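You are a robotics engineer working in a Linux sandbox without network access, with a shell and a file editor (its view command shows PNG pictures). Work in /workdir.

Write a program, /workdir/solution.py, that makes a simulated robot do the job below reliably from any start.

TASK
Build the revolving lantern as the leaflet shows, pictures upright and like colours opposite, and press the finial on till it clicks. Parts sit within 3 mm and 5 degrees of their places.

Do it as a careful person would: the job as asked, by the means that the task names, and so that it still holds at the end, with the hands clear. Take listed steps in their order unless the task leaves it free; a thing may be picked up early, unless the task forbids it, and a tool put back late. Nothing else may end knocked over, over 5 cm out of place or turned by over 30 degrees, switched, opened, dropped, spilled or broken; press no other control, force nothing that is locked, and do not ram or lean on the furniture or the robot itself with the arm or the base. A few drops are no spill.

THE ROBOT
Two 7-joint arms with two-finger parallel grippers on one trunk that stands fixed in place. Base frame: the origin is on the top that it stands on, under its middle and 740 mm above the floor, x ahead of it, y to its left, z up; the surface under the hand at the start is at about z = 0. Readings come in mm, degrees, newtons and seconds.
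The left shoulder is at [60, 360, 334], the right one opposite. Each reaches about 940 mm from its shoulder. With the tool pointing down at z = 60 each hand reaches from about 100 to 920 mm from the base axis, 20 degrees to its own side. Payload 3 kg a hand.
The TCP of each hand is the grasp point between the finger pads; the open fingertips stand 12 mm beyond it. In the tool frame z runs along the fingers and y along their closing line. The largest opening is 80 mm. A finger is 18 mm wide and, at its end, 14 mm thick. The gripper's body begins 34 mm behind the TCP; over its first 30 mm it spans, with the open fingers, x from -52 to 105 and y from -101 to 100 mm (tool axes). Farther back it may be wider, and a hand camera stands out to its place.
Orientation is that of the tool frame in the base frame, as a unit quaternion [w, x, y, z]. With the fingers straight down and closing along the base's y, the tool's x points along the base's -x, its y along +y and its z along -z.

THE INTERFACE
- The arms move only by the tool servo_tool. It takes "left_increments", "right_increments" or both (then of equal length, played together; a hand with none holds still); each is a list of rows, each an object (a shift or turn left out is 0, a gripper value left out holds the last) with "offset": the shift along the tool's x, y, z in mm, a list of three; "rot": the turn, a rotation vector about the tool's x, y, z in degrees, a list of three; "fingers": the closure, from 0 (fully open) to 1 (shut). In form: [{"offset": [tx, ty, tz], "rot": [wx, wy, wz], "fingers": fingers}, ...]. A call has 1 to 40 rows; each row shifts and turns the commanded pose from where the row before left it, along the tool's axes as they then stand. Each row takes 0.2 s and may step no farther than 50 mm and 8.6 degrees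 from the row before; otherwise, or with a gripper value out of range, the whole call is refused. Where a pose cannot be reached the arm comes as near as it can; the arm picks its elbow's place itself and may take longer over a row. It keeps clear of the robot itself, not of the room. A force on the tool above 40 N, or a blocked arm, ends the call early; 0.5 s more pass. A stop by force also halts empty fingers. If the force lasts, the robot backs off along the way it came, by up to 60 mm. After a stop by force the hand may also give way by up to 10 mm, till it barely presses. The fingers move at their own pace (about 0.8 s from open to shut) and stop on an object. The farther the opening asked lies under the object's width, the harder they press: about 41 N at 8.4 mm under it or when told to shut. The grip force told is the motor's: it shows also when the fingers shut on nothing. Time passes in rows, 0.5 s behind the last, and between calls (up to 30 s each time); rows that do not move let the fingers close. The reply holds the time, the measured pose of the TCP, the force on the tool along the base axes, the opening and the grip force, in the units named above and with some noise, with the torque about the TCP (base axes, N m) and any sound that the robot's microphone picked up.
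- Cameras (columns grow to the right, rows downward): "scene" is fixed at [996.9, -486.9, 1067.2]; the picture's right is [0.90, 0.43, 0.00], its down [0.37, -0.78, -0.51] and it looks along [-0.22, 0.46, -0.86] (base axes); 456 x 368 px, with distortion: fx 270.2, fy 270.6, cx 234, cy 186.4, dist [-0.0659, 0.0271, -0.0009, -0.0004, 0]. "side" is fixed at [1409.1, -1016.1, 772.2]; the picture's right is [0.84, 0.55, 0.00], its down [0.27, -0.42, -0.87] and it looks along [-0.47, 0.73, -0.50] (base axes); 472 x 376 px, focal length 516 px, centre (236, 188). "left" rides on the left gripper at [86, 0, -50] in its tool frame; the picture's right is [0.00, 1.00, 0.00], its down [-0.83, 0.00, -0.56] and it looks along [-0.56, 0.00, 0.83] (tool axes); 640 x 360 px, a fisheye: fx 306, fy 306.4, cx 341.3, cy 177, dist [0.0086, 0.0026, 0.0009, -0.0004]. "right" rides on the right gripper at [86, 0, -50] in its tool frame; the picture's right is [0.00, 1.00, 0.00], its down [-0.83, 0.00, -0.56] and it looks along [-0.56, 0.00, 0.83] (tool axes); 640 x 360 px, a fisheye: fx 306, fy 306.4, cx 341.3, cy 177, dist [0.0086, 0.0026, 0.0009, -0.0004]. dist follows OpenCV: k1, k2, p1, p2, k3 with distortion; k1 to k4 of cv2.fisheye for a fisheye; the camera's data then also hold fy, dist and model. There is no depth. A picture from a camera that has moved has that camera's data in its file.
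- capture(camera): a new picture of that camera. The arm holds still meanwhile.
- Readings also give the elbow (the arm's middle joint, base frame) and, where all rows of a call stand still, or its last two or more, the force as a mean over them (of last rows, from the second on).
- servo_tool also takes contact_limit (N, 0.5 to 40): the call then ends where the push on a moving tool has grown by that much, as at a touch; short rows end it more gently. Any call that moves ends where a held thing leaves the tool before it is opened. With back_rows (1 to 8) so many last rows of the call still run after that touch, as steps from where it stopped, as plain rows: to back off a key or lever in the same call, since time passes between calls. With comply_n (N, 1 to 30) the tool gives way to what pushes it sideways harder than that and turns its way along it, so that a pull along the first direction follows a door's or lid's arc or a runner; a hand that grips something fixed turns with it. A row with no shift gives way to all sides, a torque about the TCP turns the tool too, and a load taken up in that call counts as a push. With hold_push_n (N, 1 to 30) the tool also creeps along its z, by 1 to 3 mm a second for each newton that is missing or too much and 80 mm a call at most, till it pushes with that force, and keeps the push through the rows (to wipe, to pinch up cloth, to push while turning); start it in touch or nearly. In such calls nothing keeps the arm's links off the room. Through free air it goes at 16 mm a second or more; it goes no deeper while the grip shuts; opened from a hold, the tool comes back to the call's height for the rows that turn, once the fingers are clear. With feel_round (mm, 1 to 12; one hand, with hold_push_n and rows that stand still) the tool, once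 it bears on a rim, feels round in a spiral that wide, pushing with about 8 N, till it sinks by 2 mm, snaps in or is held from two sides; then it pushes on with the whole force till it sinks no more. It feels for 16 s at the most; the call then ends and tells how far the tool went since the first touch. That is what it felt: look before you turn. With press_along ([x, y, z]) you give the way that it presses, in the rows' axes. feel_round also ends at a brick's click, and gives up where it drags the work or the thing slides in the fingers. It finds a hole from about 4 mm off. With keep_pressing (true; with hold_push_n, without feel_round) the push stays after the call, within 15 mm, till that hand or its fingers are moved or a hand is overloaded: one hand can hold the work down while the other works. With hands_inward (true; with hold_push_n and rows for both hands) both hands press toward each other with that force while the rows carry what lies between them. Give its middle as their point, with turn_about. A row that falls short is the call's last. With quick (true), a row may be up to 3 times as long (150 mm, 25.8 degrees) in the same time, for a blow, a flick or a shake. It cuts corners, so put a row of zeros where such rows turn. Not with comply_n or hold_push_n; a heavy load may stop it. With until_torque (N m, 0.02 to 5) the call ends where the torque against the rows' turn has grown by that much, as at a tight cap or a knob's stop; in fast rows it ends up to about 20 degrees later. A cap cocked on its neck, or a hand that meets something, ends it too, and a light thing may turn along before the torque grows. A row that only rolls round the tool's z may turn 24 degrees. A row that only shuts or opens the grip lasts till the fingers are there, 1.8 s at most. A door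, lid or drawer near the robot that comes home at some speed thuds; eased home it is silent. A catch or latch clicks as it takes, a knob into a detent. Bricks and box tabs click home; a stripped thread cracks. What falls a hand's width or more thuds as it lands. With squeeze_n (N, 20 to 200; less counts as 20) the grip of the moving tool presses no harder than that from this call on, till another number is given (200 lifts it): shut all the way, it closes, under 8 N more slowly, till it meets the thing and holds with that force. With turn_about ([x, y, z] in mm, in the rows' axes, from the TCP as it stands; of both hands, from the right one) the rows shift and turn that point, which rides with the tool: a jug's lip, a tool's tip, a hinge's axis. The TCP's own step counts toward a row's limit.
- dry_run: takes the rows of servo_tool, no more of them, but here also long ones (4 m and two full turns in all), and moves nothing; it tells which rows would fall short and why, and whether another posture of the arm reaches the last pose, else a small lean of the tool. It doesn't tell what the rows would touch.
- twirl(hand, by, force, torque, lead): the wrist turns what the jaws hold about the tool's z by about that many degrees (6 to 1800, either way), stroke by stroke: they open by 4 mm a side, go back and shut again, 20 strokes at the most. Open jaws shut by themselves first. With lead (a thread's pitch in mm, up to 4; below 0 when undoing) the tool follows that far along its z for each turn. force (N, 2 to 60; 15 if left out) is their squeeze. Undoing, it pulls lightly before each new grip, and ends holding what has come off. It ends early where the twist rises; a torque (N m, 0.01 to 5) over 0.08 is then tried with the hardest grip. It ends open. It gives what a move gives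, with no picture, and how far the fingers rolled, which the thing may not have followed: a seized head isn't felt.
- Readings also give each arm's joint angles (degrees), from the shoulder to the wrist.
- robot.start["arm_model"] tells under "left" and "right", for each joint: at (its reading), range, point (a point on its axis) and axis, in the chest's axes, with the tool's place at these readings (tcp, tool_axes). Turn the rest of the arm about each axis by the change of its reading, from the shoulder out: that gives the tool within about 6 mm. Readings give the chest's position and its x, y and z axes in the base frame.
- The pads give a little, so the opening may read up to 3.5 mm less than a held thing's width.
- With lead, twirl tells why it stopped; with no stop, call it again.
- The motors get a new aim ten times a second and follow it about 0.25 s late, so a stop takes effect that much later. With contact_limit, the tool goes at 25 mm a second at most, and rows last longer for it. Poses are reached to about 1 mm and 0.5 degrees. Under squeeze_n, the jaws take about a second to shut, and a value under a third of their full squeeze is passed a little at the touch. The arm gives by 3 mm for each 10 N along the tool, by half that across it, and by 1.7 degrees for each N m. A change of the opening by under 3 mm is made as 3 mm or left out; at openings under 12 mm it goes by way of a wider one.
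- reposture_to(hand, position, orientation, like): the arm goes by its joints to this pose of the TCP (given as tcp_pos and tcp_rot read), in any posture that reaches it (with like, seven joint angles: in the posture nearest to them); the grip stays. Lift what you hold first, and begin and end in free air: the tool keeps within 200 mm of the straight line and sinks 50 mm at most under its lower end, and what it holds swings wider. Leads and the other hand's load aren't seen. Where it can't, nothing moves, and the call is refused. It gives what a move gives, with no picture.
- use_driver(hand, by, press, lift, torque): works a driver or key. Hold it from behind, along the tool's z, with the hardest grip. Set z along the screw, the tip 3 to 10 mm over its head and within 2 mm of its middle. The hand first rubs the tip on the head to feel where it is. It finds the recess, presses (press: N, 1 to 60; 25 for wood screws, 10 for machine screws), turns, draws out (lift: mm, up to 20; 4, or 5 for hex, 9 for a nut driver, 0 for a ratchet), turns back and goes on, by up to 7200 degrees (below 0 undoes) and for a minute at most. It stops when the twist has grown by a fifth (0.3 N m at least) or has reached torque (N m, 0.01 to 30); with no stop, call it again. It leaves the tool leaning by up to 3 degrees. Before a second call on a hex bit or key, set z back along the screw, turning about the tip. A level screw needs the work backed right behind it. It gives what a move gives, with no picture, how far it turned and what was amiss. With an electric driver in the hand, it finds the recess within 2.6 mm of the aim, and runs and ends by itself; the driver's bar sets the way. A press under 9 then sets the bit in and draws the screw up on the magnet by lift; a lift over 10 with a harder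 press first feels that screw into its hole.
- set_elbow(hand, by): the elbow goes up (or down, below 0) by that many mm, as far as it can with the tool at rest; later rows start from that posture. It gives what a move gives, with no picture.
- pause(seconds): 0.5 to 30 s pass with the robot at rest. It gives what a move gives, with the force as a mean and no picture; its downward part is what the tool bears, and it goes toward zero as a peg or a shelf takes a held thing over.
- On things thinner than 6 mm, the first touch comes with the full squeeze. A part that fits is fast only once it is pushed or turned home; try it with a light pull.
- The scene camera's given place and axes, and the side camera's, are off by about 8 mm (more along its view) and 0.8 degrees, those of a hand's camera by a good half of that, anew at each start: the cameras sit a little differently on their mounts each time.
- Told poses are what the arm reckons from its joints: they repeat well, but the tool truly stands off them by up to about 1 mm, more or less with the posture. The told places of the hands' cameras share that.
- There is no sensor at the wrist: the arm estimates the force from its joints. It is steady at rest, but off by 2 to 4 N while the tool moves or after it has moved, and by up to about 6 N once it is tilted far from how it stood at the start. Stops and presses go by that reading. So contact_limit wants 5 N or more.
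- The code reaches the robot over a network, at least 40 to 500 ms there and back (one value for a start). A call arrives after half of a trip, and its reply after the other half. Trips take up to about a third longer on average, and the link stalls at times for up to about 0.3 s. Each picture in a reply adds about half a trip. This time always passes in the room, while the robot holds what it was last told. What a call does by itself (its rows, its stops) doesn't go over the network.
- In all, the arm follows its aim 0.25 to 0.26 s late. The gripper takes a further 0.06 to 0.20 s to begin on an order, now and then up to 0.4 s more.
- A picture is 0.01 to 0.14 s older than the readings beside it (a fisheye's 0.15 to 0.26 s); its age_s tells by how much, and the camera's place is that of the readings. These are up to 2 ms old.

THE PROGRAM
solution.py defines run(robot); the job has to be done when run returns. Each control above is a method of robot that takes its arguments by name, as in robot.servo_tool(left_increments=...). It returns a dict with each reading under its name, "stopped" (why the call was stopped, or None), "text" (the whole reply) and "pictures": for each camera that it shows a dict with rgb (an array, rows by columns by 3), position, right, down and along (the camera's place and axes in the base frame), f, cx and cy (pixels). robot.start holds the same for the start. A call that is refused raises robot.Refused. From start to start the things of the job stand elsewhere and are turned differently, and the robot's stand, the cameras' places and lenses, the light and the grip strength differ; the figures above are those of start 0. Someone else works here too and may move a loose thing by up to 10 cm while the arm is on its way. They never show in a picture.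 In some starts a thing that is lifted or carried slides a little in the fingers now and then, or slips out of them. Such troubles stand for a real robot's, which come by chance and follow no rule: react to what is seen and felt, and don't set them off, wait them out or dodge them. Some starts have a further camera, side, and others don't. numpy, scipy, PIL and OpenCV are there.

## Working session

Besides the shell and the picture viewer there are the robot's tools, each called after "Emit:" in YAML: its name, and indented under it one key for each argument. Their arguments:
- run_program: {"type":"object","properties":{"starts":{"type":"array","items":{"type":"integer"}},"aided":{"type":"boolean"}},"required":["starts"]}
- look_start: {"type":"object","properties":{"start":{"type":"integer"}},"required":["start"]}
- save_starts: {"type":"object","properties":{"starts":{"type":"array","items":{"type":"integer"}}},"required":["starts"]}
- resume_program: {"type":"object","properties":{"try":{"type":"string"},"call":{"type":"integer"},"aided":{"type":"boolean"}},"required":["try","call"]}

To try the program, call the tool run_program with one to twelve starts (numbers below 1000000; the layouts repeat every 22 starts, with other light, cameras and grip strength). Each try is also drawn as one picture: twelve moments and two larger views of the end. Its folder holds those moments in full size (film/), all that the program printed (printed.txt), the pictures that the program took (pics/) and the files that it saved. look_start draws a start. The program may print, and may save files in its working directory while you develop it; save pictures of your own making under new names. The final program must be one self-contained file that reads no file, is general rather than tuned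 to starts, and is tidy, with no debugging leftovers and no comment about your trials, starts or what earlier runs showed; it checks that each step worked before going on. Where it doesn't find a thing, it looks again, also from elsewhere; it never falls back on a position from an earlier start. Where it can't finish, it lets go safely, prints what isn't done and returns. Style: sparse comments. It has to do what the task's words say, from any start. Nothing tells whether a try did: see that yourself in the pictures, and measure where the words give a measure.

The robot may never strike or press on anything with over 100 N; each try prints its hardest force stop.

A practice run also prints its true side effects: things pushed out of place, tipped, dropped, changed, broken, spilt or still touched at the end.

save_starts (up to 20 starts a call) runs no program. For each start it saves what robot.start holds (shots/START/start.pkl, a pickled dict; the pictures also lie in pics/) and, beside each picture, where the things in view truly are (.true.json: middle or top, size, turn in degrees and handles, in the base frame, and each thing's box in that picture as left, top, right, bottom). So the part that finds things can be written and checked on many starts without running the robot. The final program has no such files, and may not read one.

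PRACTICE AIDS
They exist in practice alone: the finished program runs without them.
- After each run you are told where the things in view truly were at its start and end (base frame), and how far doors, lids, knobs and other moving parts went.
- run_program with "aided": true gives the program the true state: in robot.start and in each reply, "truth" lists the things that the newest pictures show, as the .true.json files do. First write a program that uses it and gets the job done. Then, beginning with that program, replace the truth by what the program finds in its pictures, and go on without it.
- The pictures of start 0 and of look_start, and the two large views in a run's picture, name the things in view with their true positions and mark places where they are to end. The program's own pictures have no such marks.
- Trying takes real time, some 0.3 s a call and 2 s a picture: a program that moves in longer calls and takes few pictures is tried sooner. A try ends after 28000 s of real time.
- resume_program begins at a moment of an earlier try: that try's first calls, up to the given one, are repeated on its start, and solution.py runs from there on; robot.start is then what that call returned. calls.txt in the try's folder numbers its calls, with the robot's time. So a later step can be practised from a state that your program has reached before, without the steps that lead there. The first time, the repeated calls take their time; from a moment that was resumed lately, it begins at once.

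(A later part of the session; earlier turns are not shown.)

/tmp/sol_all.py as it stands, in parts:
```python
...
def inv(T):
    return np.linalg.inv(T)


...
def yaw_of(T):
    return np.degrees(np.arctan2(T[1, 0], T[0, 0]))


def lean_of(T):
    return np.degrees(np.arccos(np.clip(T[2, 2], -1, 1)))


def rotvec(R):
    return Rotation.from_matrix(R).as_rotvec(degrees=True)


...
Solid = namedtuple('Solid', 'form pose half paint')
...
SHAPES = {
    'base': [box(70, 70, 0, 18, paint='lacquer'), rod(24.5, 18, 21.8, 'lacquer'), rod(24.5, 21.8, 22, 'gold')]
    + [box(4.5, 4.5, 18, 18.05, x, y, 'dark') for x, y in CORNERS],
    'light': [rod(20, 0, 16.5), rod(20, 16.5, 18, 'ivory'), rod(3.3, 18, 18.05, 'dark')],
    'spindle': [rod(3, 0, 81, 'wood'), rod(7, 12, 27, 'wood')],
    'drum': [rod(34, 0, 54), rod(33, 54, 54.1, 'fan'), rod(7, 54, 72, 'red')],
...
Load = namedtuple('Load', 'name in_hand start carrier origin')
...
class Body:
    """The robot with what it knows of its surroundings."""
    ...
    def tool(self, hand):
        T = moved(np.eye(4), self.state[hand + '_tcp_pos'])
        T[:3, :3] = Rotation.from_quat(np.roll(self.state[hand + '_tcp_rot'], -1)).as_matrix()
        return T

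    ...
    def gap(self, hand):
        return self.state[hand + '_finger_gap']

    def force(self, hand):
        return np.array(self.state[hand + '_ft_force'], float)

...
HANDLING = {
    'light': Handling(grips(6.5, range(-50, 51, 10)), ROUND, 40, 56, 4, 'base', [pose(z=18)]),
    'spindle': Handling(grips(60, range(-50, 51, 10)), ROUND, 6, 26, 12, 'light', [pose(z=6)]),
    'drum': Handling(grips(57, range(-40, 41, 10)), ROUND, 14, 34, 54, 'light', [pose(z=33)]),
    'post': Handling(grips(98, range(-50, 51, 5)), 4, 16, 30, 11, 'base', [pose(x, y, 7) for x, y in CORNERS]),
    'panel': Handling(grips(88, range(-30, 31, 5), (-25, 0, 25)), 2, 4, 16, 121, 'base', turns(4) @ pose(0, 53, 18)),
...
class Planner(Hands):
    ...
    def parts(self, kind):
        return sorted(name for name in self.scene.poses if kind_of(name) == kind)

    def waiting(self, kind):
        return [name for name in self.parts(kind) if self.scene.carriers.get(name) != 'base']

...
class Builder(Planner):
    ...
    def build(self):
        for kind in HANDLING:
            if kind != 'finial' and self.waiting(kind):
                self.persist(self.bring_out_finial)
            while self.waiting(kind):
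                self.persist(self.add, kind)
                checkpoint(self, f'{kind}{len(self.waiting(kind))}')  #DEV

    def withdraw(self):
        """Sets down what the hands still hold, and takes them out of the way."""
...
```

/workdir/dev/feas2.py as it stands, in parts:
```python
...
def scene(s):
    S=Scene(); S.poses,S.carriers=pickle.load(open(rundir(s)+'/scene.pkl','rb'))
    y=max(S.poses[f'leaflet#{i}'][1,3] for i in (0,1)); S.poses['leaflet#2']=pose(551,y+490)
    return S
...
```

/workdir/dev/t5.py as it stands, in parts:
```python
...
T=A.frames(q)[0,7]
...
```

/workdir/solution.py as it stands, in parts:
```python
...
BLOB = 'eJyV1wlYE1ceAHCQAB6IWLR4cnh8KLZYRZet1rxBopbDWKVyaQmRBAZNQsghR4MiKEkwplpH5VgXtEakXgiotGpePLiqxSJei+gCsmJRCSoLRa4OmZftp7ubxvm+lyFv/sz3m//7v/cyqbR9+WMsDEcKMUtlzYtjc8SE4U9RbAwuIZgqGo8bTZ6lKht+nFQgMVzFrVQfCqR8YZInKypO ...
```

View /workdir/start0/pics/000_scene.png

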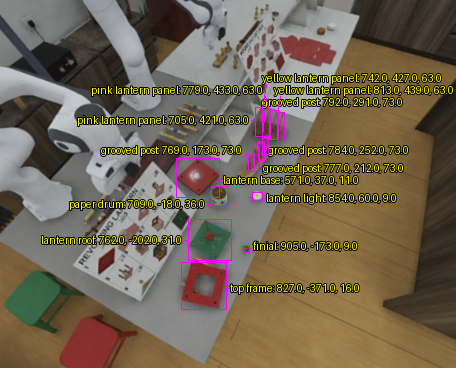

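```bash
cd /workdir && cat > src/l_run.py <<'EOF'


def run(robot):
    builder = Builder(robot)
    try:
        builder.begin()
        builder.build()
        print('The lantern is built.')
    except Failed as failure:
        left = [kind for kind in HANDLING if builder.waiting(kind) or not builder.parts(kind)]
        print(f'Not finished, since {failure}. Not built in: {", ".join(left)}.')
    finally:
        builder.withdraw()
EOF
cat > dev/hooks.py <<'EOF'


import pickle, time, traceback, base64, zlib
np.set_printoptions(precision=2, suppress=True, linewidth=200)
VIEWS, FITS, NCALL, LAST = [], [], [0], [0]
def log(*a): print(*a, file=open('log.txt', 'a'))
def v6(T): return np.r_[T[:3, 3], rotvec(T[:3, :3])]
_call = Body.call
KNOWN = set()
def call(self, control, **kw):
    r = _call(self, control, **kw); NCALL[0] += 1; LAST[0] = NCALL[0]
    h = kw.get('hand') or ('left' if 'left_increments' in kw else 'right' if 'right_increments' in kw else getattr(self, 'lasthand', 'right'))
    self.lasthand = h
    o = {k: v for k, v in kw.items() if k not in ('hand', 'position', 'orientation', 'like', 'left_increments', 'right_increments', 'seconds')}
    extra = {k: v for k, v in self.state.items() if not k.startswith(('left_', 'right_', 'chest')) and k not in ('time_s', 'text', 'stopped', 'pictures', 'truth')}
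    log(f"  [{NCALL[0]} {self.state['time_s']}] {control[:5]} {h[0]} {o or ''} p{self.tool(h)[:3,3]} F{self.force(h)} M{np.array(self.state[h+'_moment'])} g{self.gap(h)} {(r or '')[:75]} {('EXTRA ' + str(extra)) if extra else ''}")
    print(NCALL[0], self.state['text'], file=open('text.txt', 'a'))
    return r
Body.call = call
_look = Body.look
def look(self, hand, *a, **k):
    v = _look(self, hand, *a, **k); NCALL[0] += 1; v.index = len(VIEWS); VIEWS.append(v); log(f'  view {v.index} {hand}'); return v
Body.look = look
_fit = fit
def fit(views, shape, T, spread, others, pivot=None, *a, **k):
    kind = ([n for n, s in SHAPES.items() if s is shape] + ['lantern'])[0]
    X, share = _fit(views, shape, T, spread, others, pivot, *a, **k)
    if len(views) < 10 and all(hasattr(v, 'index') for v in views) and (kind != 'leaflet'):
        P = T if pivot is None else pivot
        FITS.append(([v.index for v in views], kind, T, X, share, others, spread, pivot, [tuple(s) for s in shape]))
        log(f'  fit {len(FITS)-1} {kind} v{[v.index for v in views]} share {share:.2f} d{v6(inv(P) @ X @ inv(T) @ P)} at {X[:3,3]} yaw {yaw_of(X):.1f} lean {lean_of(X):.1f}')
    return X, share
def checkpoint(self, tag):
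    d = {k: v for k, v in self.__dict__.items() if k not in ('robot', 'state', 'arms', 'scene', 'random')}
    d['loads'] = {h: l and tuple(l) for h, l in self.loads.items()}; d['clutter'] = [tuple(c) for c in self.clutter]
    pickle.dump((d, self.scene.__dict__, LAST[0]), open(f'cp_{tag}.pkl', 'wb')); log(f'== {tag} call {LAST[0]} t {self.state["time_s"]}')
def restore(self, blob):
    d, sc, NCALL[0] = pickle.loads(zlib.decompress(base64.b64decode(blob)))
    self.__dict__.update(d); self.scene.__dict__.update(sc); self.loads = {h: l and Load(*l) for h, l in d['loads'].items()}
    self.clutter = [Solid(*c) for c in self.clutter]
def dump():
    vs = [dict({k: x for k, x in v.__dict__.items() if k not in ('maps', 'image', 'fingers')}, fingers=[tuple(s) for s in v.fingers], grey=np.median((v.rgb / (v.image + 1e-6)).reshape(-1, 3)[::7], 0)) for v in VIEWS]
    fs = [f[:5] + ([tuple(s) for s in f[5]],) + f[6:] for f in FITS]
    pickle.dump((vs, fs), open('fits.pkl', 'wb'))
EOF
cat > dev/x3.py <<'EOF'
_begin, _run = Builder.begin, run
def begin(self):
    if 'BLOB' in globals(): restore(self, BLOB)
    else:
        _begin(self); checkpoint(self, 'survey')
        log('SCENE', {n: (T[:3, 3].round(1).tolist(), round(yaw_of(T), 1)) for n, T in self.scene.poses.items()}, self.yellow)
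Builder.begin = begin
def run(robot):
    try: _run(robot)
    except Exception:
        log(traceback.format_exc()); print('EXC', traceback.format_exc()[-300:])
    dump()
EOF
python dev/build.py dev/hooks.py dev/x3.py && python -c "import solution" && cat dev/fv.py dev/load.py dev/cp.py dev/t3.py dev/t5.py dev/top.py dev/data.py; ls runs; df -h /workdir | tail -1
```

```text
import build,sys
build.load()
from load import *
from meas import sheet
def draw(v,kind,T,others,scale=3,pad=30,reach=3,full=False,raw=False):
    im=cv2.resize(v.rgb[:,:,::-1],None,fx=scale,fy=scale,interpolation=cv2.INTER_CUBIC)
    P,px,n,pa=visible_outline(v,placed(T,SHAPES[kind] if isinstance(kind,str) else [Solid(*s) for s in kind]),others)
    if len(P) and not raw:
        off,sure=trace(v,px,n,pa,reach)
        for p,o,s in zip(px,off,sure):
            c=(0,255,0) if s>.4 and abs(o)<1 else (0,255,255) if s>.4 else (255,0,255)
            cv2.circle(im,tuple(np.rint(((p+.5)*scale-.5)*4).astype(int)),4,c,-1,cv2.LINE_AA,2)
    if not full:
        if not len(P): px=v.project(T[:3,3])[None]
        a=np.maximum(px.min(0)-pad,0)*scale; b=(px.max(0)+pad)*scale
        im=im[int(a[1]):int(b[1]),int(a[0]):int(b[0])]
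    return np.ascontiguousarray(im[::-1,::-1])
if __name__=='__main__':
    V,F=load(sys.argv[1]); ims=[]; scale=3
    for a in sys.argv[2:]:
        if a[0]=='x': scale=float(a[1:]); continue
        if a[0]=='v': im=np.ascontiguousarray(cv2.resize(V[int(a[1:])].rgb[::-1,::-1,::-1],None,fx=scale,fy=scale,interpolation=cv2.INTER_CUBIC))
        else:
            f=F[int(a.rstrip('r'))]; im=draw(V[f[0][-1]],f[1] if f[1] in SHAPES else f[8],f[3],f[5],scale,raw=a[-1]=='r')
        cv2.putText(im,a,(3,14),0,.5,(255,0,0),2); ims.append(im)
    sheet(ims,W=1600)
import pickle,numpy as np,cv2
from sol import *
def load(run):
    vs,fs=pickle.load(open(f'/workdir/runs/{run}/fits.pkl','rb')); V=[]
    for d in vs:
        v=View.__new__(View); v.__dict__.update(d); v.fingers=[Solid(*s) for s in d['fingers']]; v.maps={}
        v.image=cv2.GaussianBlur((v.rgb/d['grey']).astype(np.float32),(0,0),.6); V.append(v)
    F=[f[:5]+([Solid(*s) for s in f[5]],)+f[6:] for f in fs]
    return {v.index:v for v in V},F
import build,sys,pickle
if 'sol' not in sys.modules: build.load('/workdir/dev/hooks.py')
from sol import *
import sol
class R: pass
def body(run,tag,cls=None):
    r=R(); r.start=pickle.load(open('/workdir/shots/5/start.pkl','rb')); b=(cls or getattr(sol,'Builder',Hands))(r)
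    d,sc,n=pickle.load(open(f'/workdir/runs/{run}/cp_{tag}.pkl','rb')); b.__dict__.update(d); b.scene.__dict__.update(sc)
    b.loads={h:l and Load(*l) for h,l in d['loads'].items()}
    return b
from mock import *
from top import top,sheet
ims=[]
for s in map(int,sys.argv[1:]):
    b=Mock(s)
    def rec(t): raise t
    b.recover=rec
    try: b.build()
    except Failed as e: print(e)
    ims.append(top(b.scene,str(s),.6)); pickle.dump((b.scene.poses,b.scene.carriers,b.q,b.homes),open(f'/tmp/st{s}.pkl','wb'))
sheet(ims,W=1600)
from mock import *
from feas2 import which
def load(s):
    b=Mock(s); b.scene.poses,b.scene.carriers,b.q,b.homes=pickle.load(open(f'/tmp/st{s}.pkl','rb')); return b
b=load(14)
print([(round(v,3),s.round()) for v,w,s in b.shifts('base','panel')])
for d in ([-36,0,0],[-36,18,0],[-18,36,0]):
    X=b.scene.copy(); X.move('base',moved(X.poses['base'],d)); print(d,b.seatings('panel',X)[1].scores.max(1), b.seatings('panel',X)[1].scores.argmax(1), b.handle('base',np.array(d,float))[0])
b=load(11); A=b.arms['right']
r,sc=b.holds_on_finial([b.scene.poses['finial']],b.scene)[0]; k=sc[0].argmax(); q=r.starts[0,k]; print(LYING_SIDES[k],sc[0,k],np.degrees(q),np.degrees(b.q['right']))
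T=A.frames(q)[0,7]
for h in range(0,300,30):
    x=A.follow(q[None],moved(T,[0,0,h])[None],6); print(h,which(b.scene,A.balls(x,A.hand_balls(42))[0]) if not np.isnan(x[0,0]) else None)
from cp import *
from feas2 import scene
from meas import sheet
COL={'base':(0,0,200),'frame':(80,80,255),'roof':(0,150,0),'light':(0,220,255),'drum':(200,0,200),'finial':(255,0,0),'leaflet':(180,180,180),'panel':(0,120,255),'post':(0,50,100)}
def top(S,label='',k=.5,extra=()):
    W,H=int(1300*k),int(560*k); im=np.full((H,W,3),255,np.uint8)
    px=lambda p:np.rint(np.c_[(650-p[:,1])*k,(990-p[:,0])*k]).astype(np.int32)
    for y in (360,-360):
        for r in (805,900): cv2.circle(im,tuple(px(np.array([[60,y]]))[0].tolist()),int(r*k),(220,200,200),1)
    cv2.line(im,(0,int(40*k)),(W,int(40*k)),(0,0,0),1)
    for n,T in sorted(S.poses.items(),key=lambda a:'stand' not in a[0]):
        for s in solids_of(n,T):
            P=grid((-1,1),(-1,1),(-1,1))*s.half if s.form=='box' else np.c_[circle(s.half[0],16),np.zeros(16)]
            cv2.fillConvexPoly(im,cv2.convexHull(px(apply(s.pose,P))),COL.get(kind_of(n),(120,180,220)))
    for p in extra: cv2.circle(im,tuple(px(np.array([p]))[0].tolist()),3,(0,0,0),-1)
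    cv2.putText(im,label,(3,15),0,.6,(0,0,0),2); cv2.rectangle(im,(0,0),(W-1,H-1),(0,0,0)); return im
if __name__=='__main__': sheet([top(scene(int(s)),s,.4) for s in sys.argv[1:]],W=1600)
import glob,os,pickle,numpy as np
from sol import *
def rundir(s): return [d for d in sorted(glob.glob(f'/workdir/runs/0[01][069]_start{s}')) if os.path.exists(d+'/log.pkl')][-1]
CAM=np.eye(4); CAM[:3,3]=86,0,-50
def survey(s,run=None):
    run=run or rundir(s); L=pickle.load(open(run+'/log.pkl','rb')); V=[]
    for tag,h,r in L:
        if not h: continue
        p=r['pictures'][h]
        a=np.radians(34.25); C=CAM.copy(); C[:3,:3]=np.array([[0,1,0],[-np.cos(a),0,-np.sin(a)],[-np.sin(a),0,np.cos(a)]]).T
        v=View(p,h,np.eye(4),80); v=View(p,h,v.told@inv(C),80); V.append(v)
    fn=run+'/M2.pkl'
    if os.path.exists(fn): M=pickle.load(open(fn,'rb'))
    else: M=calibrate(V); pickle.dump(M,open(fn,'wb'))
    g=np.array([128.]*3)
    for v in V: v.pose=v.told@M[v.hand]; g=v.balance(g)
    return V
002_start1
004_start0
005_start0
006_start0
006_start19
007_start16
008_start0
009_start1
009_start10
009_start2
009_start3
009_start4
009_start5
009_start6
009_start7
009_start8
009_start9
010_start11
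010_start12
010_start13
010_start14
010_start15
010_start16
010_start17
010_start18
010_start20
010_start21
011_start12
012_start5
013_start5
014_start5
015_start5
/dev/vda        252G  2.2G   80G   3% /
```

Emit:
run_program:
  starts: [5,0,1]

```text
start 5: the program ran to its end; ended at 829 s after 467 calls; force stops 1, the hardest at 40 N; side effects: none; picture: runs/016_start5/film.png
truly, at the start (base frame, mm): lantern base middle [715.0, -62.0, 11.0], turned 99.0 degrees; lantern light middle [836.0, 76.0, 9.0], turned -2.0 degrees; spindle middle [734.0, 82.0, 47.0], turned 84.0 degrees; paper drum middle [853.0, 189.0, 36.0], turned 49.0 degrees; grooved post middle [738.0, 122.0, 73.0], turned 84.0 degrees; grooved post middle [742.0, 162.0, 73.0], turned 84.0 degrees; grooved post middle [746.0, 202.0, 73.0], turned 84.0 degrees; grooved post middle [750.0, 242.0, 73.0], turned 84.0 degrees; yellow lantern panel middle [846.0, 363.0, 63.0], turned 80.0 degrees; pink lantern panel middle [813.0, 369.0, 63.0], turned 80.0 degrees; yellow lantern panel middle [776.0, 376.0, 63.0], turned 80.0 degrees; pink lantern panel middle [738.0, 382.0, 63.0], turned 80.0 degrees; top frame middle [800.0, -457.0, 18.0], turned 33.0 degrees; lantern roof middle [821.0, -245.0, 31.0], turned 123.0 degrees; finial middle [854.0, -28.0, 9.0], turned -72.0 degrees; lantern leaflet middle [545.0, -424.0, 133.0], turned 89.0 degrees
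truly, at the end (base frame, mm): lantern base middle [716.0, -62.0, 11.0], turned 99.0 degrees; lantern light middle [717.0, -63.0, 27.0], turned 20.0 degrees; spindle middle [717.0, -63.0, 65.0], turned 114.0 degrees; paper drum middle [717.0, -63.0, 87.0], turned 58.0 degrees; grooved post middle [777.0, -106.0, 73.0], turned 99.0 degrees; grooved post middle [672.0, -123.0, 73.0], turned -84.0 degrees; grooved post middle [655.0, -18.0, 73.0], turned 11.0 degrees; grooved post middle [760.0, -1.0, 73.0], turned -171.0 degrees; yellow lantern panel middle [858.0, 361.0, 62.0], turned 80.0 degrees; pink lantern panel middle [812.0, 369.0, 62.0], turned 80.0 degrees; yellow lantern panel middle [708.0, -10.0, 73.0], turned 9.0 degrees; pink lantern panel middle [664.0, -71.0, 73.0], turned 100.0 degrees; top frame middle [800.0, -457.0, 18.0], turned 33.0 degrees; lantern roof middle [821.0, -245.0, 31.0], turned 123.0 degrees; finial middle [556.0, 4.0, 9.0], turned 74.0 degrees; lantern leaflet middle [545.0, -424.0, 133.0], turned 89.0 degrees
Not finished, since the panel is out of reach. Not built in: panel, frame, roof, finial.

start 0: the program ran to its end; ended at 579 s after 341 calls; force stops 0; side effects: none; picture: runs/016_start0/film.png
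truly, at the start (base frame, mm): lantern base middle [571.0, 37.0, 11.0], turned 76.0 degrees; lantern light middle [854.0, 60.0, 9.0], turned 71.0 degrees; spindle middle [762.0, 134.0, 47.0], turned 79.0 degrees; paper drum middle [709.0, -18.0, 36.0], turned -92.0 degrees; grooved post middle [769.0, 173.0, 73.0], turned 79.0 degrees; grooved post middle [777.0, 212.0, 73.0], turned 79.0 degrees; grooved post middle [784.0, 252.0, 73.0], turned 79.0 degrees; grooved post middle [792.0, 291.0, 73.0], turned 79.0 degrees; yellow lantern panel middle [813.0, 439.0, 63.0], turned 100.0 degrees; pink lantern panel middle [779.0, 433.0, 63.0], turned 100.0 degrees; yellow lantern panel middle [742.0, 427.0, 63.0], turned 100.0 degrees; pink lantern panel middle [705.0, 421.0, 63.0], turned 100.0 degrees; top frame middle [827.0, -371.0, 16.0], turned -76.0 degrees; lantern roof middle [762.0, -202.0, 31.0], turned 88.0 degrees; finial middle [905.0, -173.0, 9.0], turned 166.0 degrees; beater middle [405.0, -194.0, 63.0], turned -90.0 degrees
truly, at the end (base frame, mm): lantern base middle [570.0, 37.0, 11.0], turned 76.0 degrees; lantern light middle [570.0, 37.0, 27.0], turned -77.0 degrees; spindle middle [570.0, 37.0, 65.0], turned -178.0 degrees; paper drum middle [570.0, 37.0, 87.0], turned -136.0 degrees; grooved post middle [531.0, 101.0, 73.0], turned -104.0 degrees; grooved post middle [609.0, -27.0, 73.0], turned 74.0 degrees; grooved post middle [634.0, 76.0, 73.0], turned -14.0 degrees; grooved post middle [505.0, -2.0, 73.0], turned -13.0 degrees; yellow lantern panel middle [850.0, 445.0, 62.0], turned 100.0 degrees; pink lantern panel middle [818.0, 440.0, 63.0], turned 100.0 degrees; yellow lantern panel middle [582.0, 89.0, 73.0], turned -14.0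 degrees; pink lantern panel middle [622.0, 25.0, 73.0], turned -104.0 degrees; top frame middle [827.0, -371.0, 16.0], turned -76.0 degrees; lantern roof middle [762.0, -202.0, 31.0], turned 88.0 degrees; finial middle [876.0, -178.0, 9.0], turned 151.0 degrees; xylophone leaflet middle [545.0, 381.0, 133.0], turned -93.0 degrees
Not finished, since the panel is out of reach. Not built in: panel, frame, roof, finial.

start 1: the program ran to its end; ended at 907 s after 716 calls; force stops 0; side effects: none; picture: runs/016_start1/film.png
truly, at the start (base frame, mm): lantern base middle [765.0, -9.0, 11.0], turned 83.0 degrees; lantern light middle [638.0, 82.0, 9.0], turned 44.0 degrees; spindle middle [732.0, 145.0, 47.0], turned 89.0 degrees; paper drum middle [841.0, 147.0, 36.0], turned -82.0 degrees; grooved post middle [733.0, 185.0, 73.0], turned 89.0 degrees; grooved post middle [734.0, 225.0, 73.0], turned 89.0 degrees; grooved post middle [735.0, 265.0, 73.0], turned 89.0 degrees; grooved post middle [736.0, 305.0, 73.0], turned 89.0 degrees; yellow lantern panel middle [852.0, 419.0, 63.0], turned 105.0 degrees; pink lantern panel middle [820.0, 410.0, 63.0], turned 105.0 degrees; yellow lantern panel middle [783.0, 400.0, 63.0], turned 105.0 degrees; pink lantern panel middle [746.0, 391.0, 63.0], turned 105.0 degrees; top frame middle [812.0, -425.0, 14.0], turned -26.0 degrees; lantern roof middle [737.0, -217.0, 31.0], turned 97.0 degrees; finial middle [629.0, -47.0, 9.0], turned -27.0 degrees; beater middle [405.0, -194.0, 63.0], turned -90.0 degrees
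truly, at the end (base frame, mm): lantern base middle [766.0, -10.0, 11.0], turned 82.0 degrees; lantern light middle [765.0, -10.0, 27.0], turned 22.0 degrees; paper drum middle [765.0, -10.0, 87.0], turned -100.0 degrees; grooved post middle [811.0, -70.0, 73.0], turned -7.0 degrees; grooved post middle [721.0, 50.0, 73.0], turned 85.0 degrees; grooved post middle [654.0, -103.0, 8.0], turned 157.0 degrees; grooved post middle [826.0, 35.0, 73.0], turned -97.0 degrees; yellow lantern panel middle [860.0, 417.0, 63.0], turned 107.0 degrees; pink lantern panel middle [826.0, 408.0, 63.0], turned 107.0 degrees; yellow lantern panel middle [740.0, -134.0, 16.0], turned -12.0 degrees; pink lantern panel middle [774.0, 42.0, 73.0], turned -8.0 degrees; top frame middle [812.0, -425.0, 14.0], turned -26.0 degrees; lantern roof middle [738.0, -218.0, 31.0], turned 97.0 degrees; finial middle [629.0, -47.0, 9.0], turned -27.0 degrees; lantern leaflet middle [539.0, -380.0, 133.0], turned 89.0 degrees; xylophone leaflet middle [559.0, 380.0, 133.0], turned -90.0 degrees
Not finished, since the panel is out of reach. Not built in: panel, frame, roof, finial.
```

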